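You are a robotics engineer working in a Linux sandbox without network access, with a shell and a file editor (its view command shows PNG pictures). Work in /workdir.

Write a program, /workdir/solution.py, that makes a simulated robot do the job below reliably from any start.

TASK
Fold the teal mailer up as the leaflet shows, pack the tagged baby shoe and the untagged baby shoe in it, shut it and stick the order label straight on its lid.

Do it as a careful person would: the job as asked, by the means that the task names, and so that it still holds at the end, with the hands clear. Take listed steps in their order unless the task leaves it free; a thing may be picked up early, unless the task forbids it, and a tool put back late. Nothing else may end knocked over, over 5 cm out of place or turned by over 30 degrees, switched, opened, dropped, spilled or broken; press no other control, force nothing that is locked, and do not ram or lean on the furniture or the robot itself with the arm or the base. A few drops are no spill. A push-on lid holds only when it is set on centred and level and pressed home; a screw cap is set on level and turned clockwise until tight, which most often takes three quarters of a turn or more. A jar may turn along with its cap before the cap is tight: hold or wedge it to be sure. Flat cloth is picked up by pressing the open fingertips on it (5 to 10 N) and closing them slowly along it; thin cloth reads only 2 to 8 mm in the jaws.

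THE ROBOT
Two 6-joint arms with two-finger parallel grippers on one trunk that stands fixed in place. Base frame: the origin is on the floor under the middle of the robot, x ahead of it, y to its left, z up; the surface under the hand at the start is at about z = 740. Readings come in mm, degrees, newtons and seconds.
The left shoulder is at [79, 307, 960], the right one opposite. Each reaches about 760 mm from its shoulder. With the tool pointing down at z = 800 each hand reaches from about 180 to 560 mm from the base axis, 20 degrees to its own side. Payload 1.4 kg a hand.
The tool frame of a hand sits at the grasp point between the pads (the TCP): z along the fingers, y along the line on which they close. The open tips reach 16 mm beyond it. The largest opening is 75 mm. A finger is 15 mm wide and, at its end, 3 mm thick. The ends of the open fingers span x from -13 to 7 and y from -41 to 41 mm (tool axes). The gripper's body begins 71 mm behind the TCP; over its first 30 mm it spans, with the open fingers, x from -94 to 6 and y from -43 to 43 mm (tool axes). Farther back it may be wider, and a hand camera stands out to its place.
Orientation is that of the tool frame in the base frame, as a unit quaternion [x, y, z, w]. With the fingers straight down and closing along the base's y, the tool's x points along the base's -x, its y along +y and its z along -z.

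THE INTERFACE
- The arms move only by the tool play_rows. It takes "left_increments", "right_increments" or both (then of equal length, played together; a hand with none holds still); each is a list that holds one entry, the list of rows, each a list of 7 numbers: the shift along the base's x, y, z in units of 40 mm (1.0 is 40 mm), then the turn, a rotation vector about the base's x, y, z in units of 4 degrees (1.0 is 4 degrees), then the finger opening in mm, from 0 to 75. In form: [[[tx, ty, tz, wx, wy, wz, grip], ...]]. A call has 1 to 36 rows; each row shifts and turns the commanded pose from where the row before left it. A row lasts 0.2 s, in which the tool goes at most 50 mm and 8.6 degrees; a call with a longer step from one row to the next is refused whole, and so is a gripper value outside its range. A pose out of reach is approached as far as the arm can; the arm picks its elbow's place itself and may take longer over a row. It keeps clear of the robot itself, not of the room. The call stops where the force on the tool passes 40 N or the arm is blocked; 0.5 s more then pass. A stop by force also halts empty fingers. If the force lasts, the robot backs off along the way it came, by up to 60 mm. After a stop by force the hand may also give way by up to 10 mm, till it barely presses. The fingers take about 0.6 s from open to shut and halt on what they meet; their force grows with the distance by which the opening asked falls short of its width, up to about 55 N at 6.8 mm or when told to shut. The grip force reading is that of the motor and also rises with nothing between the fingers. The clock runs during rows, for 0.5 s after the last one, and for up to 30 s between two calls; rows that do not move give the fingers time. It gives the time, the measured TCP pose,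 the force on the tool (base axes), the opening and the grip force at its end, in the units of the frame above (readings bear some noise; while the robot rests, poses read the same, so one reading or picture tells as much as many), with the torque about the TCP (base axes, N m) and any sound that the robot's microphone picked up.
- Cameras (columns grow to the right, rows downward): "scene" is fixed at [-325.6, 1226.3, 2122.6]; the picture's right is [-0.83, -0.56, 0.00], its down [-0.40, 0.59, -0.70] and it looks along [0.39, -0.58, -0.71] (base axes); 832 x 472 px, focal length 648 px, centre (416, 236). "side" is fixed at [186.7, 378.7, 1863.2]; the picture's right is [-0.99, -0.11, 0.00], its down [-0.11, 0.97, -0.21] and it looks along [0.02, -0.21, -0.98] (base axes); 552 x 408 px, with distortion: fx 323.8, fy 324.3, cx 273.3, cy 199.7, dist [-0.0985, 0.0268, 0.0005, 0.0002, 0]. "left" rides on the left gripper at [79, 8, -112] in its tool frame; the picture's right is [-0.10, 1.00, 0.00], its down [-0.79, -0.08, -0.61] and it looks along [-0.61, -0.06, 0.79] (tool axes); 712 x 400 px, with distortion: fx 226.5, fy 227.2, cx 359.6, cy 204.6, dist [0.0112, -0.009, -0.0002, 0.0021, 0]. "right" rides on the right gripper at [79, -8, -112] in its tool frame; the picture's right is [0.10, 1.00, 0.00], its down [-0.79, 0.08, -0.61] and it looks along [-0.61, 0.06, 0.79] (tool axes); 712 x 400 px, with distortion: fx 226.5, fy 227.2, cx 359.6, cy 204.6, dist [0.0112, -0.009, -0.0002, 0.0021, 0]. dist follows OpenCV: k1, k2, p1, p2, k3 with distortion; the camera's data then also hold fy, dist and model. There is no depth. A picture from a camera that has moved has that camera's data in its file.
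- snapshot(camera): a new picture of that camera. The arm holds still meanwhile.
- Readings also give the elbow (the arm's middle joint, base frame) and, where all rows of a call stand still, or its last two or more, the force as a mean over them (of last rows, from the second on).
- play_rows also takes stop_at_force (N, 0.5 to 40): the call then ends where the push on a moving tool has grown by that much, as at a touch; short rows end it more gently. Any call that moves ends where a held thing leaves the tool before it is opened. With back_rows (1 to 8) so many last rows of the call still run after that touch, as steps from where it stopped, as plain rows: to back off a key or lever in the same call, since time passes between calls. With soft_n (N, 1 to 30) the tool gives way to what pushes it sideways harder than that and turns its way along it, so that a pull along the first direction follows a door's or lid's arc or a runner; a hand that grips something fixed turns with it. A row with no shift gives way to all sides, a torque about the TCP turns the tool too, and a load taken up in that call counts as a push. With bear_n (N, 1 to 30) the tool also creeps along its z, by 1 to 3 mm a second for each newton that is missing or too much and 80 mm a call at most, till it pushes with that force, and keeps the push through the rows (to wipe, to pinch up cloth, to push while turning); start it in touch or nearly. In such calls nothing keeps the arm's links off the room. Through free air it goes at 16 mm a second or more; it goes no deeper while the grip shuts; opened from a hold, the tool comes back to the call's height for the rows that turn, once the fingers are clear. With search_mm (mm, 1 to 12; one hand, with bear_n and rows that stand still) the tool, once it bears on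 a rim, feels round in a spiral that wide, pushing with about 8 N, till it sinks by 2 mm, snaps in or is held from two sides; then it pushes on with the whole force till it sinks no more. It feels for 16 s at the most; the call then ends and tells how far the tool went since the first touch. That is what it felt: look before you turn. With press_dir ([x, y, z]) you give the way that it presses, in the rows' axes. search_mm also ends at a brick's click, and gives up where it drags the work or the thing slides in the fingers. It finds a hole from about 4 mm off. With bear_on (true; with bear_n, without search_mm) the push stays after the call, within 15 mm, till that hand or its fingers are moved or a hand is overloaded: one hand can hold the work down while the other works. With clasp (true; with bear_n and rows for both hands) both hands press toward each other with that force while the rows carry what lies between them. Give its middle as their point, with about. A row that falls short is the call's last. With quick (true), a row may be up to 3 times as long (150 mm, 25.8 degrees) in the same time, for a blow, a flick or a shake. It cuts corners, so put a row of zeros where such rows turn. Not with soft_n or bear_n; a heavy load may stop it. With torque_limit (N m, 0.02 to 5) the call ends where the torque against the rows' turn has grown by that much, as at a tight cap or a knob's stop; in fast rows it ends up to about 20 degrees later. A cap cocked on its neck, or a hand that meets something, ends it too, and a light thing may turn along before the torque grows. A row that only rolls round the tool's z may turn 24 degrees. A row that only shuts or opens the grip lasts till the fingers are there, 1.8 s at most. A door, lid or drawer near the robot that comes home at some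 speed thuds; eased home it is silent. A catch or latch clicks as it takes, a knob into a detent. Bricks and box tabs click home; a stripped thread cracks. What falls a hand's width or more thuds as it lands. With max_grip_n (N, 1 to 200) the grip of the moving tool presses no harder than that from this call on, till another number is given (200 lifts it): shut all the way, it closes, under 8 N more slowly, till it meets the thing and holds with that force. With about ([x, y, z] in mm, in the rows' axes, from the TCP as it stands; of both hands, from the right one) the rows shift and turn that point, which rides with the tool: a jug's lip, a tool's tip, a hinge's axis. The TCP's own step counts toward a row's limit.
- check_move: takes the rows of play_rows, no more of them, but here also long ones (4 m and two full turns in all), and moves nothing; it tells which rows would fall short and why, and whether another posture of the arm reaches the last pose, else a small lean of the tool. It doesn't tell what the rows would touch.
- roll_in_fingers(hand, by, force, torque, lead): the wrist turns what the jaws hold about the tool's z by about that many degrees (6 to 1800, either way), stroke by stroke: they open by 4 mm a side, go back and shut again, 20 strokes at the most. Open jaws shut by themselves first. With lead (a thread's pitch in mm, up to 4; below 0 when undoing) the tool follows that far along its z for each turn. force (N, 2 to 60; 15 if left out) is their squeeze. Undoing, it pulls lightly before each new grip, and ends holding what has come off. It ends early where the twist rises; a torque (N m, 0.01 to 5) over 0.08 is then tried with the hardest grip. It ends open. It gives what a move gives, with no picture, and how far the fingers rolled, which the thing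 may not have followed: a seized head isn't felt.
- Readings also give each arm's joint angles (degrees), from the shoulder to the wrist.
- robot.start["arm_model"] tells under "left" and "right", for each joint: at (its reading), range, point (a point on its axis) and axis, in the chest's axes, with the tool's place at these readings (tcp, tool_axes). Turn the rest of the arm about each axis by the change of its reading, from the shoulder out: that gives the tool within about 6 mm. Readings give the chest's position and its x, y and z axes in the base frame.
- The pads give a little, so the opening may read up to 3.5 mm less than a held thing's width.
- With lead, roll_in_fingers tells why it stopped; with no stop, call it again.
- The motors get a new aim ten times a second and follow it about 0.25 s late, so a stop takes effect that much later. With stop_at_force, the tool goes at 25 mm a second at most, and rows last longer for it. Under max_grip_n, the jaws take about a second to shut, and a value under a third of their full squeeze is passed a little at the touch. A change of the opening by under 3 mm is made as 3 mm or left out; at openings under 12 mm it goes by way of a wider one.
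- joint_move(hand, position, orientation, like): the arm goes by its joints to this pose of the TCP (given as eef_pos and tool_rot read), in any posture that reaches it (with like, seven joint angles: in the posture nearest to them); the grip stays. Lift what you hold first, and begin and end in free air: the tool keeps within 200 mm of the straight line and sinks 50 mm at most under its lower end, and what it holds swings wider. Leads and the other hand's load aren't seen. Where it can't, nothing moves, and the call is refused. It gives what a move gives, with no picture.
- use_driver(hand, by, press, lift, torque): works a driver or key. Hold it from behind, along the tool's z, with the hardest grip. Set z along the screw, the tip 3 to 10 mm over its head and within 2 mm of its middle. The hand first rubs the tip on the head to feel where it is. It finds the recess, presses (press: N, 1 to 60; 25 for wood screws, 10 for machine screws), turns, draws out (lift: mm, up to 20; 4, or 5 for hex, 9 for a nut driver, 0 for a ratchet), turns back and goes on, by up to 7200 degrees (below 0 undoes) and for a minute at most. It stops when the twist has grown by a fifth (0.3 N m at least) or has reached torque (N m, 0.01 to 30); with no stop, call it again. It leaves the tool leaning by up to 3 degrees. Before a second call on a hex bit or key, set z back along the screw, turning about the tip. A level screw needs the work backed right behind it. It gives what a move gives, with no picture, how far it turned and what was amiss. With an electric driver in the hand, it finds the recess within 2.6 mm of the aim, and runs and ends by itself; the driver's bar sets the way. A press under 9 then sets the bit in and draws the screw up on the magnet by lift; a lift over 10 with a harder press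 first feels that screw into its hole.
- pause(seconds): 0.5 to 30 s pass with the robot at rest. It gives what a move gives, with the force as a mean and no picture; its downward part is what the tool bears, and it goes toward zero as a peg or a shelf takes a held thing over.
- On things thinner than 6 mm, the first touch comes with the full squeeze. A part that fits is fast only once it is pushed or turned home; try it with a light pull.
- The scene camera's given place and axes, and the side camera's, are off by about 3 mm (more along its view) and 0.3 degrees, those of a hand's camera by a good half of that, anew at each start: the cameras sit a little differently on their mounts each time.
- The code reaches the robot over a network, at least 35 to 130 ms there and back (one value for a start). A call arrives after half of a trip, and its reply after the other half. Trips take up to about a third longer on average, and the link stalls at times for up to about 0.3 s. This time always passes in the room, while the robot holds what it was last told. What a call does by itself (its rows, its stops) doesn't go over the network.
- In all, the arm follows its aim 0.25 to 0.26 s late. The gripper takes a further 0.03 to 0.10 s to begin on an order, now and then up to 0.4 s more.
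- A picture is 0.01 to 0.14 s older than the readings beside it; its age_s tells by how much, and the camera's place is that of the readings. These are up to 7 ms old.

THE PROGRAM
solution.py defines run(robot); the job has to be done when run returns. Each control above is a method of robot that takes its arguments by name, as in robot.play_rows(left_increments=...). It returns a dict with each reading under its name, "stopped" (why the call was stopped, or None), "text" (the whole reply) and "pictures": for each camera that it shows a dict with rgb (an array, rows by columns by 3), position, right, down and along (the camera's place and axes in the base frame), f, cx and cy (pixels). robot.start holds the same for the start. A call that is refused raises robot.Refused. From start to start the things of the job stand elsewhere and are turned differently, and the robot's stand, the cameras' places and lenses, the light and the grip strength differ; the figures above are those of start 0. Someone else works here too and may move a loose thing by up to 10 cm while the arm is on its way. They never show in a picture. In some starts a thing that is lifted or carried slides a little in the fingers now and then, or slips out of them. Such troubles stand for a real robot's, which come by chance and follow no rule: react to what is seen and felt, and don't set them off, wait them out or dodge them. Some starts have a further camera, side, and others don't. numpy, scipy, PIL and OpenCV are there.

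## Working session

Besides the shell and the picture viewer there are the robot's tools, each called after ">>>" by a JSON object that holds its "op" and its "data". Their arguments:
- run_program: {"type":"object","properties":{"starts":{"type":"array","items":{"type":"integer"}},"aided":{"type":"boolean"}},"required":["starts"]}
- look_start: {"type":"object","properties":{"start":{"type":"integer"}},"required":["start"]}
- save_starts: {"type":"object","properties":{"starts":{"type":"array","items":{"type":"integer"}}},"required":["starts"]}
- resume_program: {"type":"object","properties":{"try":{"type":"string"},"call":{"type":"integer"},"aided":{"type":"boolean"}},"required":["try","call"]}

Start 0 reads:
clock: 0.0
left_eef_pos: [275.6, 402.2, 954.7]
left_tool_rot: [-0.002, 1.0, 0.003, -0.003]
left_force: [0.4, -0.3, 0.3]
left_torque: [-0.02, 0.0, -0.02]
left_width: 75.1
left_finger_force: 0.1
left_joint angles: [-21.3, 2.0, 0.0, 108.4, 69.8, 90.4, -21.1]
left_elbow: [87.0, 311.0, 1224.0]
right_eef_pos: [269.5, 39.0, 955.7]
right_tool_rot: [-0.002, 1.0, 0.003, -0.003]
right_force: [-0.4, 0.1, -0.7]
right_torque: [0.0, -0.01, -0.03]
right_width: 75.1
right_finger_force: 0.0
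right_joint angles: [53.1, 35.0, 0.0, 64.4, 80.5, 89.5, 52.8]
right_elbow: [163.1, -163.0, 1176.0]
chest position: [-0.1, 0.1, 960.0]
chest axes: [[1.0, 0.0, 0.0], [0.0, 1.0, 0.0], [0.0, 0.0, 1.0]]
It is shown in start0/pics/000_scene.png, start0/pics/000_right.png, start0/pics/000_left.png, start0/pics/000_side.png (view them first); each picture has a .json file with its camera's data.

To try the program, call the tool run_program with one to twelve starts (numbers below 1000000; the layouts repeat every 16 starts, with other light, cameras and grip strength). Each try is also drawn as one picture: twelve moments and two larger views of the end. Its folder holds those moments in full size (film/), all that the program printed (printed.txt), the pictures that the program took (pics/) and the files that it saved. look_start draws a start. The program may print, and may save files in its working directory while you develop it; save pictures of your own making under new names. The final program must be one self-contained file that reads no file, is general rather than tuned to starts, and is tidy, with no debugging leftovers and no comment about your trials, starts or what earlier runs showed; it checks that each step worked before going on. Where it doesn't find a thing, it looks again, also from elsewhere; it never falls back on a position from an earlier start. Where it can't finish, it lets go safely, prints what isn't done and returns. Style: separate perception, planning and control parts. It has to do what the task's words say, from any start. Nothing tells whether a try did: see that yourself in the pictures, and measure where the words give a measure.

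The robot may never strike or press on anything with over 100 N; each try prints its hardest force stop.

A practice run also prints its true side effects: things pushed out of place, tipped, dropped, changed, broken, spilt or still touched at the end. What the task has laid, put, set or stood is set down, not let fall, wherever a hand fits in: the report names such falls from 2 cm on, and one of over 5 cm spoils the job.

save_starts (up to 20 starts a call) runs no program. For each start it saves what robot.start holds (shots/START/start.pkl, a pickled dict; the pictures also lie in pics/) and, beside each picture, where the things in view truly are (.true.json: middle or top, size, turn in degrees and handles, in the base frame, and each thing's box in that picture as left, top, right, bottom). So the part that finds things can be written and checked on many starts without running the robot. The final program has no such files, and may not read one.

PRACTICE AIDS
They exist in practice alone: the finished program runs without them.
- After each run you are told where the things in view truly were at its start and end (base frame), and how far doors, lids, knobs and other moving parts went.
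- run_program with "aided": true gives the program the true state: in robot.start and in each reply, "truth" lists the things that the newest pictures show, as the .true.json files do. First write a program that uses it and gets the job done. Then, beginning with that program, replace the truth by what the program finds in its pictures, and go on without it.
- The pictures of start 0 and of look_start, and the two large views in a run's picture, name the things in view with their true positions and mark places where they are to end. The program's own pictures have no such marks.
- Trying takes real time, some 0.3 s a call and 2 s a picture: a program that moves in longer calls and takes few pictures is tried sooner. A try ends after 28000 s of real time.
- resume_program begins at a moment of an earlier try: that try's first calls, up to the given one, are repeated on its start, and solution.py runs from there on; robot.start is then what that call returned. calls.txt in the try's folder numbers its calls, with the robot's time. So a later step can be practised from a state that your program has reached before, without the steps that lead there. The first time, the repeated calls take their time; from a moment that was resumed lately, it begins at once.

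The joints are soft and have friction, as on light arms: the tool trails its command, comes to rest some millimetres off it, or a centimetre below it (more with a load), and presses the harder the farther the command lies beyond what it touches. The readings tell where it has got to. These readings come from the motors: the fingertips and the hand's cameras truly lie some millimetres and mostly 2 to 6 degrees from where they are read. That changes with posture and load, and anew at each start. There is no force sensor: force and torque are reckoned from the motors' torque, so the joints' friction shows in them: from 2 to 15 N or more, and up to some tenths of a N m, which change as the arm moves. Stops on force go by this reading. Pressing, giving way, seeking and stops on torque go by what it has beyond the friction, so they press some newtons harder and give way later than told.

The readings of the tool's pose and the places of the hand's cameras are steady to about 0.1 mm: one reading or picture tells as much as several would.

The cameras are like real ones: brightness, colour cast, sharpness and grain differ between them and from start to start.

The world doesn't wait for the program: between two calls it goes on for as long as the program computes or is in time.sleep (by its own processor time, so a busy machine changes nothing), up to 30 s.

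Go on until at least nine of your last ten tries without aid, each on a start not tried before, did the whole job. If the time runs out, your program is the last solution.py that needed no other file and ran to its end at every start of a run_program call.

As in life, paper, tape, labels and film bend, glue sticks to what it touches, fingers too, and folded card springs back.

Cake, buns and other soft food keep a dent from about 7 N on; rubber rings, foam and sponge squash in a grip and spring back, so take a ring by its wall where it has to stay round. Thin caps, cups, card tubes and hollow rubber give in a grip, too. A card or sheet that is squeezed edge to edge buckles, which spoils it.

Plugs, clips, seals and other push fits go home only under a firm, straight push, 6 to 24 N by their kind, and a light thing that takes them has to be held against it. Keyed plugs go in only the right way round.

```bash
cd /workdir; ls -laR . | head -50; for f in start0/pics/*.json; do echo $f; cat $f; echo; done; nproc; free -g; python3 -V; pip list 2>/dev/null
```

```text
.:
total 16
drwxr-xr-x  4 agent agent 4096 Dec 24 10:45 .
drwxr-xr-x 22 root  root  4096 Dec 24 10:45 ..
drwxr-xr-x  2 agent agent 4096 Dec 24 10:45 pics
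drwxr-xr-x  3 agent agent 4096 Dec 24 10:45 start0

./pics:
total 8
drwxr-xr-x 2 agent agent 4096 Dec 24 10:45 .
drwxr-xr-x 4 agent agent 4096 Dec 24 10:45 ..

./start0:
total 12
drwxr-xr-x 3 agent agent 4096 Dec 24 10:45 .
drwxr-xr-x 4 agent agent 4096 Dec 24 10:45 ..
drwxr-xr-x 2 agent agent 4096 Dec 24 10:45 pics

./start0/pics:
total 1932
drwxr-xr-x 2 agent agent   4096 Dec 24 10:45 .
drwxr-xr-x 3 agent agent   4096 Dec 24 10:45 ..
-rw-r--r-- 1 agent agent    274 Jan  1  1970 000_left.json
-rw-r--r-- 1 agent agent 441856 Jan  1  1970 000_left.png
-rw-r--r-- 1 agent agent    273 Jan  1  1970 000_right.json
-rw-r--r-- 1 agent agent 452828 Jan  1  1970 000_right.png
-rw-r--r-- 1 agent agent    199 Jan  1  1970 000_scene.json
-rw-r--r-- 1 agent agent 656370 Jan  1  1970 000_scene.png
-rw-r--r-- 1 agent agent    275 Jan  1  1970 000_side.json
-rw-r--r-- 1 agent agent 395877 Jan  1  1970 000_side.png
start0/pics/000_left.json
{"position": [195.3, 410.2, 1066.6], "right": [0.0947, 0.9955, 0.0033], "down": [0.7907, -0.0773, 0.6073], "along": [0.6048, -0.0549, -0.7944], "f": 226.5, "cx": 359.6, "cy": 204.6, "fy": 227.2, "dist": [0.0112, -0.009, -0.0002, 0.0021, 0], "model": "radial", "age_s": 0.04}
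start0/pics/000_right.json
{"position": [191.9, 30.6, 1069.0], "right": [-0.1004, 0.9949, 0.0051], "down": [0.7905, 0.0767, 0.6076], "along": [0.6042, 0.0651, -0.7942], "f": 226.5, "cx": 359.6, "cy": 204.6, "fy": 227.2, "dist": [0.0112, -0.009, -0.0002, 0.0021, 0], "model": "radial", "age_s": 0.041}
start0/pics/000_scene.json
{"position": [-325.6, 1226.3, 2122.6], "right": [-0.8297, -0.5583, 0.0], "down": [-0.3989, 0.5928, -0.6996], "along": [0.3906, -0.5804, -0.7145], "f": 648.4, "cx": 416.0, "cy": 236.0, "age_s": 0.045}
start0/pics/000_side.json
{"position": [186.7, 378.7, 1863.2], "right": [-0.9942, -0.1079, 0.0], "down": [-0.1056, 0.9722, -0.2092], "along": [0.0226, -0.2079, -0.9779], "f": 323.8, "cx": 273.3, "cy": 199.7, "fy": 324.3, "dist": [-0.0985, 0.0268, 0.0005, 0.0002, 0], "model": "radial", "age_s": 0.042}
2
               total        used        free      shared  buff/cache   available
Mem:               3           0           3           0           0           3
Swap:              0           0           0
Python 3.13.15
```

View /workdir/start0/pics/000_scene.png

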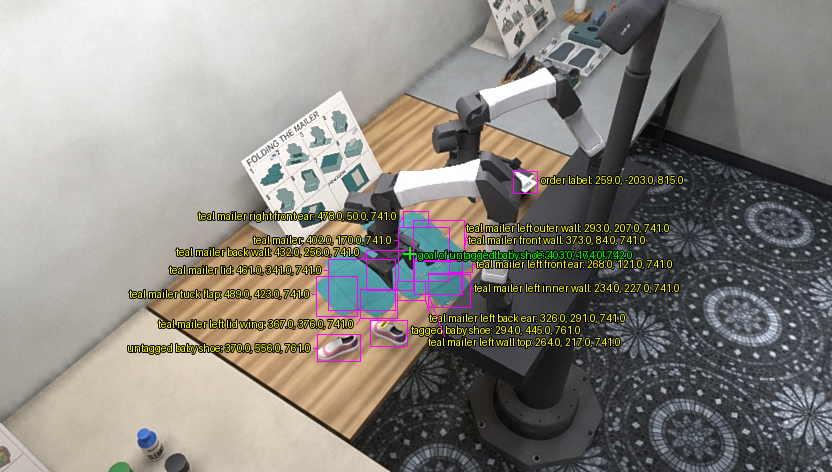

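View /workdir/start0/pics/000_right.png

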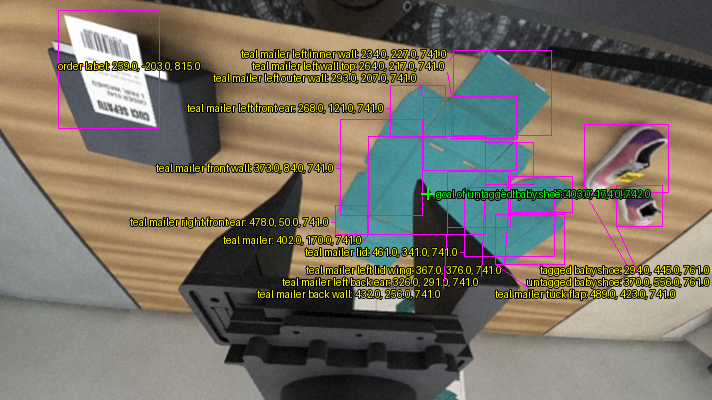

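View /workdir/start0/pics/000_left.png

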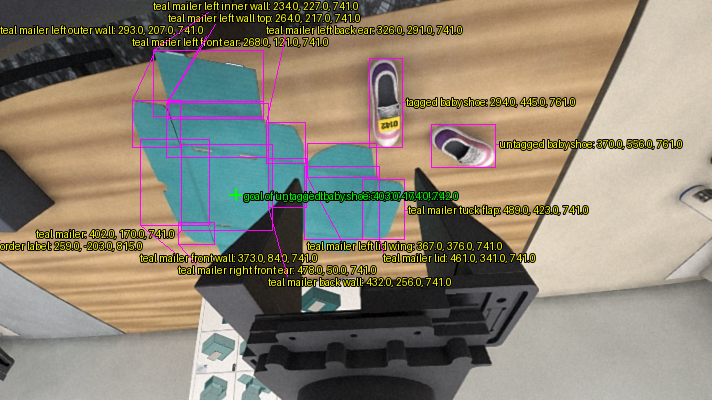

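View /workdir/start0/pics/000_side.png

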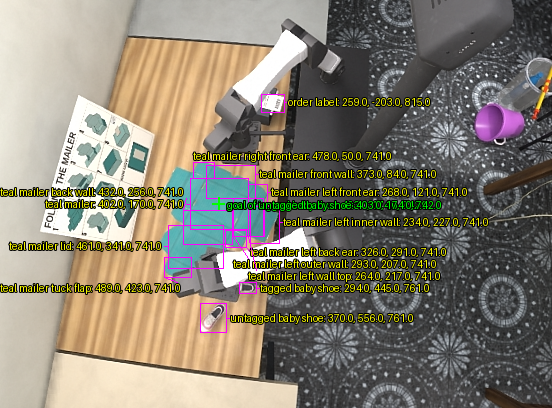

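>>> {"op": "save_starts", "data": {"starts": [0,1,2,3,4,5,6,7,8,9,10,11,12,13,14,15]}}

```text
shots/0: start.pkl, pics/000_scene.true.json, pics/000_right.true.json, pics/000_left.true.json, pics/000_side.true.json
shots/1: start.pkl, pics/000_scene.true.json, pics/000_right.true.json, pics/000_left.true.json, pics/000_side.true.json
shots/2: start.pkl, pics/000_scene.true.json, pics/000_right.true.json, pics/000_left.true.json, pics/000_side.true.json
shots/3: start.pkl, pics/000_scene.true.json, pics/000_right.true.json, pics/000_left.true.json, pics/000_side.true.json
shots/4: start.pkl, pics/000_scene.true.json, pics/000_right.true.json, pics/000_left.true.json, pics/000_side.true.json
shots/5: start.pkl, pics/000_scene.true.json, pics/000_right.true.json, pics/000_left.true.json, pics/000_side.true.json
shots/6: start.pkl, pics/000_scene.true.json, pics/000_right.true.json, pics/000_left.true.json, pics/000_side.true.json
shots/7: start.pkl, pics/000_scene.true.json, pics/000_right.true.json, pics/000_left.true.json, pics/000_side.true.json
shots/8: start.pkl, pics/000_scene.true.json, pics/000_right.true.json, pics/000_left.true.json, pics/000_side.true.json
shots/9: start.pkl, pics/000_scene.true.json, pics/000_right.true.json, pics/000_left.true.json, pics/000_side.true.json
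shots/10: start.pkl, pics/000_scene.true.json, pics/000_right.true.json, pics/000_left.true.json, pics/000_side.true.json
shots/11: start.pkl, pics/000_scene.true.json, pics/000_right.true.json, pics/000_left.true.json, pics/000_side.true.json
shots/12: start.pkl, pics/000_scene.true.json, pics/000_right.true.json, pics/000_left.true.json, pics/000_side.true.json
shots/13: start.pkl, pics/000_scene.true.json, pics/000_right.true.json, pics/000_left.true.json, pics/000_side.true.json
shots/14: start.pkl, pics/000_scene.true.json, pics/000_right.true.json, pics/000_left.true.json, pics/000_side.true.json
shots/15: start.pkl, pics/000_scene.true.json, pics/000_right.true.json, pics/000_left.true.json, pics/000_side.true.json
```

```bash
cd /workdir; ls -la shots/0 shots/0/pics; for f in shots/0/pics/*.true.json; do echo $f; cat $f; echo; done; python3 -c "
import pickle
d=pickle.load(open('shots/0/start.pkl','rb'))
for k,v in d.items():
    if k=='pictures':
        for c,p in v.items(): print(c,{a:(b if a!='rgb' else b.shape) for a,b in p.items()})
    else: print(k,repr(v))
"; python3 -c "import numpy, scipy, cv2, PIL; print(numpy.__version__, scipy.__version__, cv2.__version__, PIL.__version__)"; python3 -c "import matplotlib"; python3 -c "import mujoco"
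```

```text
shots/0:
total 3500
drwxr-xr-x  3 agent agent    4096 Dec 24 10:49 .
drwxr-xr-x 18 agent agent    4096 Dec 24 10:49 ..
drwxr-xr-x  2 agent agent    4096 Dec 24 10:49 pics
-rw-r--r--  1 agent agent 3567885 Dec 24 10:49 start.pkl

shots/0/pics:
total 1900
drwxr-xr-x 2 agent agent   4096 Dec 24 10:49 .
drwxr-xr-x 3 agent agent   4096 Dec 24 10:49 ..
-rw-r--r-- 1 agent agent    274 Jan  1  1970 000_left.json
-rw-r--r-- 1 agent agent 440807 Jan  1  1970 000_left.png
-rw-r--r-- 1 agent agent   3405 Jan  1  1970 000_left.true.json
-rw-r--r-- 1 agent agent    273 Jan  1  1970 000_right.json
-rw-r--r-- 1 agent agent 452142 Jan  1  1970 000_right.png
-rw-r--r-- 1 agent agent   3401 Jan  1  1970 000_right.true.json
-rw-r--r-- 1 agent agent    199 Jan  1  1970 000_scene.json
-rw-r--r-- 1 agent agent 635818 Jan  1  1970 000_scene.png
-rw-r--r-- 1 agent agent   3407 Jan  1  1970 000_scene.true.json
-rw-r--r-- 1 agent agent    275 Jan  1  1970 000_side.json
-rw-r--r-- 1 agent agent 365739 Jan  1  1970 000_side.png
-rw-r--r-- 1 agent agent   3377 Jan  1  1970 000_side.true.json
shots/0/pics/000_left.true.json
{"time_s": 0.0, "things": [{"name": "teal mailer", "centre": [402.0, 170.0, 741.0], "size": [171.0, 124.0, 2.0], "yaw": -19.0, "tilt": 0, "foot_top_z": [740.0, 742.0], "box": [181, 144, 272, 230]}, {"name": "tagged baby shoe", "centre": [294.0, 445.0, 761.0], "size": [111.0, 41.0, 41.0], "yaw": -178.0, "tilt": 0, "foot_top_z": [740.0, 781.0], "box": [369, 58, 402, 147]}, {"name": "teal mailer inside", "top": [403.0, 174.0, 742.0], "size": [132.0, 98.0], "yaw": -19.0}, {"name": "untagged baby shoe", "centre": [370.0, 556.0, 761.0], "size": [111.0, 41.0, 41.0], "yaw": -126.0, "tilt": 0, "foot_top_z": [740.0, 781.0], "box": [431, 124, 495, 167]}, {"name": "order label", "centre":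 [259.0, -203.0, 815.0], "size": [60.0, 85.0, 0.0], "yaw": -98.0, "tilt": 0, "foot_top_z": [814.0, 816.0], "box": [-39, 195, -28, 207]}, {"name": "teal mailer left front ear", "centre": [268.0, 121.0, 741.0], "handles": [[248.0, 132.0, 741.0]], "moves": "turns", "axis": [0.32, 0.95, 0.0], "pivot": [294.0, 110.0, 741.0], "now": -0.0, "shut_open": [90.0, 0.0], "box": [132, 100, 180, 147]}, {"name": "teal mailer left lid wing", "centre": [367.0, 376.0, 741.0], "handles": [[353.0, 395.0, 741.0]], "moves": "turns", "axis": [0.32, 0.95, 0.0], "pivot": [387.0, 366.0, 741.0], "now": 0.0, "shut_open": [90.0, 0.0], "box": [307, 143, 376, 177]}, {"name": "teal mailer front wall", "centre": [373.0, 84.0, 741.0], "moves": "turns", "axis": [-0.95, 0.32, 0.0], "pivot": [382.0, 111.0, 741.0], "now": 0.0, "shut_open": [90.0, 0.0], "box": [140, 139, 209, 225]}, {"name": "teal mailer left back ear", "centre": [326.0, 291.0, 741.0], "handles": [[304.0, 294.0, 741.0]], "moves": "turns", "axis": [0.32, 0.95, 0.0], "pivot": [353.0, 284.0, 741.0], "now": 0.0, "shut_open": [90.0, 0.0], "box": [266, 122, 305, 163]}, {"name": "teal mailer left outer wall", "centre": [293.0, 207.0, 741.0], "moves": "turns", "axis": [0.32, 0.95, 0.0], "pivot": [321.0, 198.0, 741.0], "now": 0.0, "shut_open": [90.0, 0.0], "box": [166, 103, 268, 157]}, {"name": "teal mailer left wall top", "centre": [264.0, 217.0, 741.0], "moves": "turns", "axis": [0.32, 0.95, 0.0], "pivot": [266.0, 217.0, 741.0], "now": 0.0, "shut_open": [90.0, 0.0], "box": [168, 101, 263, 119]}, {"name": "teal mailer left inner wall", "centre": [234.0, 227.0, 741.0], "handles": [[215.0, 234.0, 741.0]], "moves": "turns", "axis": [0.32, 0.95, 0.0], "pivot": [261.0, 218.0, 741.0], "now": 0.0, "shut_open": [90.0, 0.0], "box": [153, 50, 263, 116]}, {"name":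 "teal mailer lid", "centre": [461.0, 341.0, 741.0], "moves": "turns", "axis": [0.95, -0.32, 0.0], "pivot": [441.0, 284.0, 741.0], "now": 0.0, "shut_open": [90.0, 0.0], "box": [304, 166, 379, 239]}, {"name": "teal mailer right front ear", "centre": [478.0, 50.0, 741.0], "handles": [[501.0, 46.0, 741.0]], "moves": "turns", "axis": [-0.32, -0.95, 0.0], "pivot": [451.0, 57.0, 741.0], "now": -0.0, "shut_open": [90.0, 0.0], "box": [178, 222, 214, 244]}, {"name": "teal mailer tuck flap", "centre": [489.0, 423.0, 741.0], "handles": [[494.0, 440.0, 741.0]], "moves": "turns", "axis": [0.95, -0.32, 0.0], "pivot": [480.0, 399.0, 741.0], "now": -0.0, "shut_open": [90.0, 0.0], "box": [362, 179, 404, 239]}, {"name": "teal mailer back wall", "centre": [432.0, 256.0, 741.0], "moves": "turns", "axis": [0.95, -0.32, 0.0], "pivot": [422.0, 229.0, 741.0], "now": -0.0, "shut_open": [90.0, 0.0], "box": [268, 158, 306, 207]}]}
shots/0/pics/000_right.true.json
{"time_s": 0.0, "things": [{"name": "teal mailer", "centre": [402.0, 170.0, 741.0], "size": [171.0, 124.0, 2.0], "yaw": -19.0, "tilt": 0, "foot_top_z": [740.0, 742.0], "box": [368, 136, 485, 234]}, {"name": "tagged baby shoe", "centre": [294.0, 445.0, 761.0], "size": [111.0, 41.0, 41.0], "yaw": -178.0, "tilt": 0, "foot_top_z": [740.0, 781.0], "box": [584, 124, 668, 192]}, {"name": "teal mailer inside", "top": [403.0, 174.0, 742.0], "size": [132.0, 98.0], "yaw": -19.0}, {"name": "untagged baby shoe", "centre": [370.0, 556.0, 761.0], "size": [111.0, 41.0, 41.0], "yaw": -126.0, "tilt": 0, "foot_top_z": [740.0, 781.0], "box": [616, 185, 662, 226]}, {"name": "order label", "centre": [259.0, -203.0, 815.0], "size": [60.0, 85.0, 0.0], "yaw": -98.0, "tilt": 0, "foot_top_z": [814.0, 816.0], "box": [58, 10, 159, 128]}, {"name": "teal mailer left front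 ear", "centre": [268.0, 121.0, 741.0], "handles": [[248.0, 132.0, 741.0]], "moves": "turns", "axis": [0.32, 0.95, 0.0], "pivot": [294.0, 110.0, 741.0], "now": -0.0, "shut_open": [90.0, 0.0], "box": [390, 85, 445, 137]}, {"name": "teal mailer left lid wing", "centre": [367.0, 376.0, 741.0], "handles": [[353.0, 395.0, 741.0]], "moves": "turns", "axis": [0.32, 0.95, 0.0], "pivot": [387.0, 366.0, 741.0], "now": 0.0, "shut_open": [90.0, 0.0], "box": [508, 176, 572, 212]}, {"name": "teal mailer front wall", "centre": [373.0, 84.0, 741.0], "moves": "turns", "axis": [-0.95, 0.32, 0.0], "pivot": [382.0, 111.0, 741.0], "now": 0.0, "shut_open": [90.0, 0.0], "box": [340, 119, 422, 215]}, {"name": "teal mailer left back ear", "centre": [326.0, 291.0, 741.0], "handles": [[304.0, 294.0, 741.0]], "moves": "turns", "axis": [0.32, 0.95, 0.0], "pivot": [353.0, 284.0, 741.0], "now": 0.0, "shut_open": [90.0, 0.0], "box": [485, 142, 533, 184]}, {"name": "teal mailer left outer wall", "centre": [293.0, 207.0, 741.0], "moves": "turns", "axis": [0.32, 0.95, 0.0], "pivot": [321.0, 198.0, 741.0], "now": 0.0, "shut_open": [90.0, 0.0], "box": [423, 97, 516, 170]}, {"name": "teal mailer left wall top", "centre": [264.0, 217.0, 741.0], "moves": "turns", "axis": [0.32, 0.95, 0.0], "pivot": [266.0, 217.0, 741.0], "now": 0.0, "shut_open": [90.0, 0.0], "box": [451, 96, 517, 138]}, {"name": "teal mailer left inner wall", "centre": [234.0, 227.0, 741.0], "handles": [[215.0, 234.0, 741.0]], "moves": "turns", "axis": [0.32, 0.95, 0.0], "pivot": [261.0, 218.0, 741.0], "now": 0.0, "shut_open": [90.0, 0.0], "box": [453, 50, 551, 135]}, {"name": "teal mailer lid", "centre": [461.0, 341.0, 741.0], "moves": "turns", "axis": [0.95, -0.32, 0.0], "pivot": [441.0, 284.0, 741.0], "now": 0.0, "shut_open": [90.0, 0.0], "box":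 [464, 187, 554, 256]}, {"name": "teal mailer right front ear", "centre": [478.0, 50.0, 741.0], "handles": [[501.0, 46.0, 741.0]], "moves": "turns", "axis": [-0.32, -0.95, 0.0], "pivot": [451.0, 57.0, 741.0], "now": -0.0, "shut_open": [90.0, 0.0], "box": [335, 205, 367, 234]}, {"name": "teal mailer tuck flap", "centre": [489.0, 423.0, 741.0], "handles": [[494.0, 440.0, 741.0]], "moves": "turns", "axis": [0.95, -0.32, 0.0], "pivot": [480.0, 399.0, 741.0], "now": -0.0, "shut_open": [90.0, 0.0], "box": [495, 214, 564, 264]}, {"name": "teal mailer back wall", "centre": [432.0, 256.0, 741.0], "moves": "turns", "axis": [0.95, -0.32, 0.0], "pivot": [422.0, 229.0, 741.0], "now": -0.0, "shut_open": [90.0, 0.0], "box": [447, 171, 510, 227]}]}
shots/0/pics/000_scene.true.json
{"time_s": 0.0, "things": [{"name": "teal mailer", "centre": [402.0, 170.0, 741.0], "size": [171.0, 124.0, 2.0], "yaw": -19.0, "tilt": 0, "foot_top_z": [740.0, 742.0], "box": [398, 227, 449, 281]}, {"name": "tagged baby shoe", "centre": [294.0, 445.0, 761.0], "size": [111.0, 41.0, 41.0], "yaw": -178.0, "tilt": 0, "foot_top_z": [740.0, 781.0], "box": [370, 320, 407, 346]}, {"name": "teal mailer inside", "top": [403.0, 174.0, 742.0], "size": [132.0, 98.0], "yaw": -19.0}, {"name": "untagged baby shoe", "centre": [370.0, 556.0, 761.0], "size": [111.0, 41.0, 41.0], "yaw": -126.0, "tilt": 0, "foot_top_z": [740.0, 781.0], "box": [317, 334, 360, 361]}, {"name": "order label", "centre": [259.0, -203.0, 815.0], "size": [60.0, 85.0, 0.0], "yaw": -98.0, "tilt": 0, "foot_top_z": [814.0, 816.0], "box": [513, 171, 537, 193]}, {"name": "teal mailer left front ear", "centre": [268.0, 121.0, 741.0], "handles": [[248.0, 132.0, 741.0]], "moves": "turns", "axis": [0.32, 0.95, 0.0], "pivot": [294.0, 110.0, 741.0], "now": -0.0, "shut_open":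 [90.0, 0.0], "box": [449, 252, 472, 272]}, {"name": "teal mailer left lid wing", "centre": [367.0, 376.0, 741.0], "handles": [[353.0, 395.0, 741.0]], "moves": "turns", "axis": [0.32, 0.95, 0.0], "pivot": [387.0, 366.0, 741.0], "now": 0.0, "shut_open": [90.0, 0.0], "box": [360, 289, 397, 318]}, {"name": "teal mailer front wall", "centre": [373.0, 84.0, 741.0], "moves": "turns", "axis": [-0.95, 0.32, 0.0], "pivot": [382.0, 111.0, 741.0], "now": 0.0, "shut_open": [90.0, 0.0], "box": [413, 220, 464, 260]}, {"name": "teal mailer left back ear", "centre": [326.0, 291.0, 741.0], "handles": [[304.0, 294.0, 741.0]], "moves": "turns", "axis": [0.32, 0.95, 0.0], "pivot": [353.0, 284.0, 741.0], "now": 0.0, "shut_open": [90.0, 0.0], "box": [397, 281, 425, 300]}, {"name": "teal mailer left outer wall", "centre": [293.0, 207.0, 741.0], "moves": "turns", "axis": [0.32, 0.95, 0.0], "pivot": [321.0, 198.0, 741.0], "now": 0.0, "shut_open": [90.0, 0.0], "box": [414, 261, 462, 294]}, {"name": "teal mailer left wall top", "centre": [264.0, 217.0, 741.0], "moves": "turns", "axis": [0.32, 0.95, 0.0], "pivot": [266.0, 217.0, 741.0], "now": 0.0, "shut_open": [90.0, 0.0], "box": [428, 273, 461, 294]}, {"name": "teal mailer left inner wall", "centre": [234.0, 227.0, 741.0], "handles": [[215.0, 234.0, 741.0]], "moves": "turns", "axis": [0.32, 0.95, 0.0], "pivot": [261.0, 218.0, 741.0], "now": 0.0, "shut_open": [90.0, 0.0], "box": [428, 274, 470, 307]}, {"name": "teal mailer lid", "centre": [461.0, 341.0, 741.0], "moves": "turns", "axis": [0.95, -0.32, 0.0], "pivot": [441.0, 284.0, 741.0], "now": 0.0, "shut_open": [90.0, 0.0], "box": [328, 259, 395, 310]}, {"name": "teal mailer right front ear", "centre": [478.0, 50.0, 741.0], "handles": [[501.0, 46.0, 741.0]], "moves": "turns", "axis": [-0.32, -0.95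, 0.0], "pivot": [451.0, 57.0, 741.0], "now": -0.0, "shut_open": [90.0, 0.0], "box": [403, 211, 428, 227]}, {"name": "teal mailer tuck flap", "centre": [489.0, 423.0, 741.0], "handles": [[494.0, 440.0, 741.0]], "moves": "turns", "axis": [0.95, -0.32, 0.0], "pivot": [480.0, 399.0, 741.0], "now": -0.0, "shut_open": [90.0, 0.0], "box": [316, 276, 357, 316]}, {"name": "teal mailer back wall", "centre": [432.0, 256.0, 741.0], "moves": "turns", "axis": [0.95, -0.32, 0.0], "pivot": [422.0, 229.0, 741.0], "now": -0.0, "shut_open": [90.0, 0.0], "box": [366, 250, 413, 290]}]}
shots/0/pics/000_side.true.json
{"time_s": 0.0, "things": [{"name": "teal mailer", "centre": [402.0, 170.0, 741.0], "size": [171.0, 124.0, 2.0], "yaw": -19.0, "tilt": 0, "foot_top_z": [740.0, 742.0], "box": [190, 178, 248, 229]}, {"name": "tagged baby shoe", "centre": [294.0, 445.0, 761.0], "size": [111.0, 41.0, 41.0], "yaw": -178.0, "tilt": 0, "foot_top_z": [740.0, 781.0], "box": [239, 282, 256, 293]}, {"name": "teal mailer inside", "top": [403.0, 174.0, 742.0], "size": [132.0, 98.0], "yaw": -19.0}, {"name": "untagged baby shoe", "centre": [370.0, 556.0, 761.0], "size": [111.0, 41.0, 41.0], "yaw": -126.0, "tilt": 0, "foot_top_z": [740.0, 781.0], "box": [200, 303, 226, 332]}, {"name": "order label", "centre": [259.0, -203.0, 815.0], "size": [60.0, 85.0, 0.0], "yaw": -98.0, "tilt": 0, "foot_top_z": [814.0, 816.0], "box": [261, 94, 284, 112]}, {"name": "teal mailer left front ear", "centre": [268.0, 121.0, 741.0], "handles": [[248.0, 132.0, 741.0]], "moves": "turns", "axis": [0.32, 0.95, 0.0], "pivot": [294.0, 110.0, 741.0], "now": -0.0, "shut_open": [90.0, 0.0], "box": [248, 184, 267, 203]}, {"name": "teal mailer left lid wing", "centre": [367.0, 376.0, 741.0], "handles": [[353.0, 395.0, 741.0]], "moves": "turns",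 "axis": [0.32, 0.95, 0.0], "pivot": [387.0, 366.0, 741.0], "now": 0.0, "shut_open": [90.0, 0.0]}, {"name": "teal mailer front wall", "centre": [373.0, 84.0, 741.0], "moves": "turns", "axis": [-0.95, 0.32, 0.0], "pivot": [382.0, 111.0, 741.0], "now": 0.0, "shut_open": [90.0, 0.0], "box": [206, 165, 255, 198]}, {"name": "teal mailer left back ear", "centre": [326.0, 291.0, 741.0], "handles": [[304.0, 294.0, 741.0]], "moves": "turns", "axis": [0.32, 0.95, 0.0], "pivot": [353.0, 284.0, 741.0], "now": 0.0, "shut_open": [90.0, 0.0], "box": [225, 230, 246, 247]}, {"name": "teal mailer left outer wall", "centre": [293.0, 207.0, 741.0], "moves": "turns", "axis": [0.32, 0.95, 0.0], "pivot": [321.0, 198.0, 741.0], "now": 0.0, "shut_open": [90.0, 0.0], "box": [233, 198, 263, 236]}, {"name": "teal mailer left wall top", "centre": [264.0, 217.0, 741.0], "moves": "turns", "axis": [0.32, 0.95, 0.0], "pivot": [266.0, 217.0, 741.0], "now": 0.0, "shut_open": [90.0, 0.0], "box": [248, 206, 264, 236]}, {"name": "teal mailer left inner wall", "centre": [234.0, 227.0, 741.0], "handles": [[215.0, 234.0, 741.0]], "moves": "turns", "axis": [0.32, 0.95, 0.0], "pivot": [261.0, 218.0, 741.0], "now": 0.0, "shut_open": [90.0, 0.0], "box": [250, 206, 279, 243]}, {"name": "teal mailer lid", "centre": [461.0, 341.0, 741.0], "moves": "turns", "axis": [0.95, -0.32, 0.0], "pivot": [441.0, 284.0, 741.0], "now": 0.0, "shut_open": [90.0, 0.0], "box": [168, 225, 223, 268]}, {"name": "teal mailer right front ear", "centre": [478.0, 50.0, 741.0], "handles": [[501.0, 46.0, 741.0]], "moves": "turns", "axis": [-0.32, -0.95, 0.0], "pivot": [451.0, 57.0, 741.0], "now": -0.0, "shut_open": [90.0, 0.0], "box": [193, 162, 214, 178]}, {"name": "teal mailer tuck flap", "centre": [489.0, 423.0, 741.0], "handles": [[494.0, 440.0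, 741.0]], "moves": "turns", "axis": [0.95, -0.32, 0.0], "pivot": [480.0, 399.0, 741.0], "now": -0.0, "shut_open": [90.0, 0.0], "box": [164, 257, 191, 277]}, {"name": "teal mailer back wall", "centre": [432.0, 256.0, 741.0], "moves": "turns", "axis": [0.95, -0.32, 0.0], "pivot": [422.0, 229.0, 741.0], "now": -0.0, "shut_open": [90.0, 0.0], "box": [183, 210, 232, 244]}]}
stopped None
text 'clock: 0.0\nleft_eef_pos: [275.6, 402.2, 954.7]\nleft_tool_rot: [-0.002, 1.0, 0.003, -0.003]\nleft_force: [0.4, -0.3, 0.3]\nleft_torque: [-0.02, 0.0, -0.02]\nleft_width: 75.1\nleft_finger_force: 0.1\nleft_joint angles: [-21.3, 2.0, 0.0, 108.4, 69.8, 90.4, -21.1]\nleft_elbow: [87.0, 311.0, 1224.0]\nright_eef_pos: [269.5, 39.0, 955.7]\nright_tool_rot: [-0.002, 1.0, 0.003, -0.003]\nright_force: [-0.4, 0.1, -0.7]\nright_torque: [0.0, -0.01, -0.03]\nright_width: 75.1\nright_finger_force: 0.0\nright_joint angles: [53.1, 35.0, 0.0, 64.4, 80.5, 89.5, 52.8]\nright_elbow: [163.1, -163.0, 1176.0]\nchest position: [-0.1, 0.1, 960.0]\nchest axes: [[1.0, 0.0, 0.0], [0.0, 1.0, 0.0], [0.0, 0.0, 1.0]]'
clock 0.0
left_eef_pos [275.6, 402.2, 954.7]
left_tool_rot [-0.002, 1.0, 0.003, -0.003]
left_force [0.4, -0.3, 0.3]
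left_torque [-0.02, 0.0, -0.02]
left_width 75.1
left_finger_force 0.1
left_joint angles [-21.3, 2.0, 0.0, 108.4, 69.8, 90.4, -21.1]
left_elbow [87.0, 311.0, 1224.0]
right_eef_pos [269.5, 39.0, 955.7]
right_tool_rot [-0.002, 1.0, 0.003, -0.003]
right_force [-0.4, 0.1, -0.7]
right_torque [0.0, -0.01, -0.03]
right_width 75.1
right_finger_force 0.0
right_joint angles [53.1, 35.0, 0.0, 64.4, 80.5, 89.5, 52.8]
right_elbow [163.1, -163.0, 1176.0]
chest position [-0.1, 0.1, 960.0]
chest axes [[1.0, 0.0, 0.0], [0.0, 1.0, 0.0], [0.0, 0.0, 1.0]]
scene {'position': array([-325.6, 1226.3, 2122.6]), 'right': array([-0.8297, -0.5583,  0.    ]), 'down': array([-0.3989,  0.5928, -0.6996]), 'along': array([ 0.3906, -0.5804, -0.7145]), 'f': 648.4, 'cx': 416.0, 'cy': 236.0, 'age_s': 0.045, 'rgb': (472, 832, 3)}
right {'position': array([ 191.9,   30.6, 1069. ]), 'right': array([-0.1004,  0.9949,  0.0051]), 'down': array([0.7905, 0.0767, 0.6076]), 'along': array([ 0.6042,  0.0651, -0.7942]), 'f': 226.5, 'cx': 359.6, 'cy': 204.6, 'fy': 227.2, 'dist': array([ 0.0112, -0.009 , -0.0002,  0.0021,  0.    ]), 'model': 'radial', 'age_s': 0.041, 'rgb': (400, 712, 3)}
left {'position': array([ 195.3,  410.2, 1066.6]), 'right': array([0.0947, 0.9955, 0.0033]), 'down': array([ 0.7907, -0.0773,  0.6073]), 'along': array([ 0.6048, -0.0549, -0.7944]), 'f': 226.5, 'cx': 359.6, 'cy': 204.6, 'fy': 227.2, 'dist': array([ 0.0112, -0.009 , -0.0002,  0.0021,  0.    ]), 'model': 'radial', 'age_s': 0.04, 'rgb': (400, 712, 3)}
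side {'position': array([ 186.7,  378.7, 1863.2]), 'right': array([-0.9942, -0.1079,  0.    ]), 'down': array([-0.1056,  0.9722, -0.2092]), 'along': array([ 0.0226, -0.2079, -0.9779]), 'f': 323.8, 'cx': 273.3, 'cy': 199.7, 'fy': 324.3, 'dist': array([-0.0985,  0.0268,  0.0005,  0.0002,  0.    ]), 'model': 'radial', 'age_s': 0.042, 'rgb': (408, 552, 3)}
arm_model {'left': {'at': [-21.3, 2.0, 0.0, 108.41, 69.76, 90.4, -21.1], 'range': [[-148.0, 173.0], [-88.0, 118.0], [0.0, 0.0], [2.0, 175.0], [-88.0, 88.0], [2.0, 178.0], [-118.0, 118.0]], 'point': [[60.0, 300.0, -40.9], [78.6, 307.2, 0.0], [78.6, 307.2, 0.0], [87.2, 310.6, 263.8], [320.7, 401.6, 234.6], [357.3, 415.9, 160.5], [320.3, 401.7, 125.4]], 'axis': [[0.0, 0.0, -1.0], [-0.3633, 0.9317, 0.0], [0.0, 0.0, 0.0], [-0.3633, 0.9317, 0.0], [-0.3633, 0.9317, 0.0], [0.9317, 0.3633, -0.0028], [0.0051, -0.0054, 1.0]], 'slides': [False, False, False, False, False, False, False], 'tcp': [275.6, 402.3, -5.4], 'tool_axes': [[-1.0, -0.0036, 0.0051], [-0.0036, 1.0, 0.0054], [-0.0051, 0.0054, -1.0]]}, 'right': {'at': [53.05, 35.0, 0.0, 64.38, 80.53, 89.52, 52.83], 'range': [[-148.0, 173.0], [-88.0, 118.0], [0.0, 0.0], [2.0, 175.0], [-88.0, 88.0], [2.0, 178.0], [-118.0, 118.0]], 'point': [[60.0, -300.0, -40.9], [72.0, -284.0, 0.0], [72.0, -284.0, 0.0], [163.0, -163.0, 216.3], [314.2, 38.0, 235.5], [338.0, 69.7, 161.6], [314.1, 38.3, 126.2]], 'axis': [[0.0, 0.0, 1.0], [-0.7992, 0.6011, 0.0], [0.0, 0.0, 0.0], [-0.7992, 0.6011, 0.0], [-0.7992, 0.6011, 0.0], [-0.6011, -0.7992, -0.0016], [-0.0057, 0.0063, -1.0]], 'slides': [False, False, False, False, False, False, False], 'tcp': [269.4, 39.0, -4.5], 'tool_axes': [[-1.0, -0.0039, 0.0057], [-0.0038, 1.0, 0.0063], [-0.0057, 0.0063, -1.0]]}}
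2.3.5 1.16.1 4.12.0 12.3.0Traceback (most recent call last):
  File "<string>", line 1, in <module>
    import matplotlib
ModuleNotFoundError: No module named 'matplotlib'
```

```bash
cd /workdir; mkdir -p tmp; python3 -c "
import json,glob,pickle
for s in range(16):
    th={}
    for f in glob.glob(f'shots/{s}/pics/*.true.json'):
        for t in json.load(open(f))['things']: th[t['name']]=t
    d=pickle.load(open(f'shots/{s}/start.pkl','rb'))
    print(s, list(d['pictures']), d['left_eef_pos'], d['right_eef_pos'], d['chest position'])
    for n,t in th.items():
        if 'moves' not in t: print('    ',n,t.get('centre',t.get('top')),t['size'],t['yaw'])
"
python3 -c "
from PIL import Image
ims=[Image.open(f'/workdir/shots/{s}/pics/000_scene.png') for s in range(16)]
for k in range(4):
    W=Image.new('RGB',(832*2,472*2))
    for i in range(4): W.paste(ims[k*4+i],((i%2)*832,(i//2)*472))
    W.save(f'/workdir/tmp/sc{k}.png')
"
```

```text
0 ['scene', 'right', 'left', 'side'] [275.6, 402.2, 954.7] [269.5, 39.0, 955.7] [-0.1, 0.1, 960.0]
     teal mailer [402.0, 170.0, 741.0] [171.0, 124.0, 2.0] -19.0
     tagged baby shoe [294.0, 445.0, 761.0] [111.0, 41.0, 41.0] -178.0
     teal mailer inside [403.0, 174.0, 742.0] [132.0, 98.0] -19.0
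     untagged baby shoe [370.0, 556.0, 761.0] [111.0, 41.0, 41.0] -126.0
     order label [259.0, -203.0, 815.0] [60.0, 85.0, 0.0] -98.0
1 ['scene', 'right', 'left', 'side'] [306.5, 255.1, 955.8] [271.1, -25.4, 955.9] [0.1, 0.0, 959.9]
     teal mailer [389.0, 138.0, 741.0] [171.0, 124.0, 2.0] 139.0
     tagged baby shoe [480.0, 416.0, 761.0] [111.0, 41.0, 41.0] -169.0
     teal mailer inside [386.0, 135.0, 742.0] [132.0, 98.0] 139.0
     untagged baby shoe [513.0, 502.0, 761.0] [111.0, 41.0, 41.0] -10.0
     order label [544.0, -260.0, 815.0] [60.0, 85.0, 0.0] -63.0
2 ['scene', 'right', 'left', 'side'] [317.6, 235.4, 955.3] [269.6, -50.6, 955.3] [0.1, 0.1, 960.0]
     teal mailer [313.0, 7.0, 741.0] [171.0, 124.0, 2.0] -89.0
     tagged baby shoe [459.0, 234.0, 761.0] [111.0, 41.0, 41.0] 157.0
     teal mailer inside [317.0, 7.0, 742.0] [132.0, 98.0] -89.0
     untagged baby shoe [320.0, 363.0, 761.0] [111.0, 41.0, 41.0] -68.0
     order label [468.0, -314.0, 815.0] [60.0, 85.0, 0.0] -97.0
3 ['scene', 'right', 'left', 'side'] [313.4, 110.9, 956.0] [351.3, -181.1, 955.5] [-0.1, 0.0, 960.0]
     teal mailer [431.0, -43.0, 741.0] [171.0, 124.0, 2.0] -87.0
     tagged baby shoe [430.0, 258.0, 761.0] [111.0, 41.0, 41.0] 87.0
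     teal mailer inside [435.0, -43.0, 742.0] [132.0, 98.0] -87.0
     untagged baby shoe [610.0, 205.0, 761.0] [111.0, 41.0, 41.0] -59.0
     order label [542.0, -427.0, 815.0] [60.0, 85.0, 0.0] -55.0
4 ['scene', 'right', 'left', 'side'] [300.0, 146.0, 988.4] [321.3, -85.8, 955.8] [0.0, 0.1, 960.0]
     teal mailer [338.0, -56.0, 741.0] [171.0, 124.0, 2.0] 8.0
     tagged baby shoe [474.0, 389.0, 761.0] [111.0, 41.0, 41.0] 174.0
     teal mailer inside [338.0, -53.0, 742.0] [132.0, 98.0] 8.0
     untagged baby shoe [341.0, 383.0, 761.0] [111.0, 41.0, 41.0] -139.0
     order label [294.0, -413.0, 815.0] [60.0, 85.0, 0.0] -64.0
5 ['scene', 'right', 'left', 'side'] [308.1, 290.0, 1032.4] [269.9, -30.6, 956.1] [-0.2, 0.0, 959.9]
     teal mailer [458.0, 158.0, 741.0] [171.0, 124.0, 2.0] -136.0
     tagged baby shoe [605.0, 390.0, 761.0] [111.0, 41.0, 41.0] 159.0
     teal mailer inside [461.0, 155.0, 742.0] [132.0, 98.0] -136.0
     untagged baby shoe [406.0, 426.0, 761.0] [111.0, 41.0, 41.0] 43.0
     order label [556.0, -224.0, 815.0] [60.0, 85.0, 0.0] -81.0
6 ['scene', 'right', 'left', 'side'] [253.1, 477.1, 979.8] [299.8, -139.1, 987.7] [0.1, 0.1, 960.1]
     teal mailer [483.0, 19.0, 741.0] [171.0, 124.0, 2.0] 179.0
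     tagged baby shoe [423.0, 213.0, 761.0] [111.0, 41.0, 41.0] -116.0
     teal mailer inside [483.0, 15.0, 742.0] [132.0, 98.0] 179.0
     untagged baby shoe [612.0, 318.0, 761.0] [111.0, 41.0, 41.0] -127.0
     order label [549.0, -369.0, 815.0] [60.0, 85.0, 0.0] -115.0
7 ['scene', 'right', 'left', 'side'] [197.9, 519.9, 986.6] [273.6, -13.4, 956.7] [-0.0, 0.1, 960.0]
     teal mailer [508.0, 173.0, 741.0] [171.0, 124.0, 2.0] -170.0
     tagged baby shoe [437.0, 336.0, 761.0] [111.0, 41.0, 41.0] 142.0
     teal mailer inside [509.0, 169.0, 742.0] [132.0, 98.0] -170.0
     untagged baby shoe [400.0, 472.0, 761.0] [111.0, 41.0, 41.0] 12.0
     order label [469.0, -362.0, 815.0] [60.0, 85.0, 0.0] -78.0
8 ['scene', 'right', 'left', 'side'] [242.3, 484.0, 1015.9] [319.3, -99.6, 978.6] [0.0, 0.1, 960.0]
     teal mailer [482.0, 32.0, 741.0] [171.0, 124.0, 2.0] -59.0
     tagged baby shoe [656.0, 234.0, 762.0] [111.0, 41.0, 41.0] -101.0
     teal mailer inside [485.0, 34.0, 742.0] [132.0, 98.0] -59.0
     untagged baby shoe [458.0, 330.0, 761.0] [111.0, 41.0, 41.0] -96.0
     order label [488.0, -315.0, 815.0] [60.0, 85.0, 0.0] -90.0
     label feeder [529.0, -314.0, 777.0] [120.0, 118.0, 75.0] -90.0
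9 ['scene', 'right', 'left', 'side'] [293.9, 308.9, 1010.9] [272.3, -0.4, 956.2] [0.0, -0.0, 960.0]
     teal mailer [259.0, 150.0, 741.0] [171.0, 124.0, 2.0] -111.0
     tagged baby shoe [368.0, 392.0, 761.0] [111.0, 41.0, 41.0] -10.0
     teal mailer inside [262.0, 148.0, 742.0] [132.0, 98.0] -111.0
     untagged baby shoe [471.0, 497.0, 761.0] [111.0, 41.0, 41.0] 13.0
     order label [281.0, -271.0, 815.0] [60.0, 85.0, 0.0] -53.0
10 ['scene', 'right', 'left', 'side'] [329.9, 421.6, 955.5] [269.2, 49.8, 955.8] [-0.0, -0.1, 960.0]
     teal mailer [299.0, 138.0, 741.0] [171.0, 124.0, 2.0] -88.0
     tagged baby shoe [383.0, 406.0, 761.0] [111.0, 41.0, 41.0] 150.0
     teal mailer inside [303.0, 138.0, 742.0] [132.0, 98.0] -88.0
     untagged baby shoe [241.0, 445.0, 761.0] [111.0, 41.0, 41.0] -88.0
     order label [451.0, -165.0, 815.0] [60.0, 85.0, 0.0] -117.0
11 ['scene', 'right', 'left', 'side'] [260.6, 471.5, 996.4] [316.6, -102.3, 956.0] [0.1, 0.1, 960.2]
     teal mailer [422.0, -5.0, 741.0] [171.0, 124.0, 2.0] -56.0
     tagged baby shoe [578.0, 219.0, 762.0] [111.0, 41.0, 41.0] 176.0
     teal mailer inside [426.0, -2.0, 742.0] [132.0, 98.0] -56.0
     untagged baby shoe [450.0, 302.0, 761.0] [111.0, 41.0, 41.0] -72.0
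     order label [397.0, -433.0, 815.0] [60.0, 85.0, 0.0] -67.0
12 ['scene', 'right', 'left', 'side'] [269.5, 395.2, 955.3] [270.4, 38.9, 955.4] [0.1, 0.0, 960.0]
     teal mailer [453.0, 329.0, 741.0] [171.0, 124.0, 2.0] -120.0
     tagged baby shoe [649.0, 421.0, 761.0] [111.0, 41.0, 41.0] 93.0
     teal mailer inside [457.0, 327.0, 742.0] [132.0, 98.0] -120.0
     untagged baby shoe [517.0, 589.0, 761.0] [111.0, 41.0, 41.0] -30.0
     order label [503.0, -207.0, 815.0] [60.0, 85.0, 0.0] -91.0
13 ['scene', 'right', 'left', 'side'] [290.6, 305.9, 977.9] [271.0, 18.5, 980.4] [-0.1, 0.2, 960.0]
     teal mailer [394.0, 202.0, 741.0] [171.0, 124.0, 2.0] -177.0
     tagged baby shoe [618.0, 363.0, 761.0] [111.0, 41.0, 41.0] -1.0
     teal mailer inside [395.0, 198.0, 742.0] [132.0, 98.0] -177.0
     untagged baby shoe [416.0, 485.0, 761.0] [111.0, 41.0, 41.0] -101.0
     order label [423.0, -174.0, 815.0] [60.0, 85.0, 0.0] -67.0
14 ['scene', 'right', 'left', 'side'] [321.9, 226.5, 1018.3] [264.5, -64.1, 991.4] [-0.1, -0.1, 960.0]
     teal mailer [268.0, 49.0, 741.0] [171.0, 124.0, 2.0] -106.0
     tagged baby shoe [299.0, 287.0, 761.0] [111.0, 41.0, 41.0] -162.0
     teal mailer inside [272.0, 48.0, 742.0] [132.0, 98.0] -106.0
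     untagged baby shoe [494.0, 340.0, 761.0] [111.0, 41.0, 41.0] -79.0
     order label [445.0, -402.0, 815.0] [60.0, 85.0, 0.0] -97.0
15 ['scene', 'right', 'left', 'side'] [374.6, 224.5, 955.6] [314.2, -117.5, 955.7] [0.0, 0.1, 959.9]
     teal mailer [379.0, -45.0, 741.0] [171.0, 124.0, 2.0] -99.0
     tagged baby shoe [395.0, 259.0, 761.0] [111.0, 41.0, 41.0] 162.0
     teal mailer inside [382.0, -46.0, 742.0] [132.0, 98.0] -99.0
     untagged baby shoe [421.0, 422.0, 761.0] [111.0, 41.0, 41.0] 55.0
     order label [431.0, -416.0, 815.0] [60.0, 85.0, 0.0] -56.0
```

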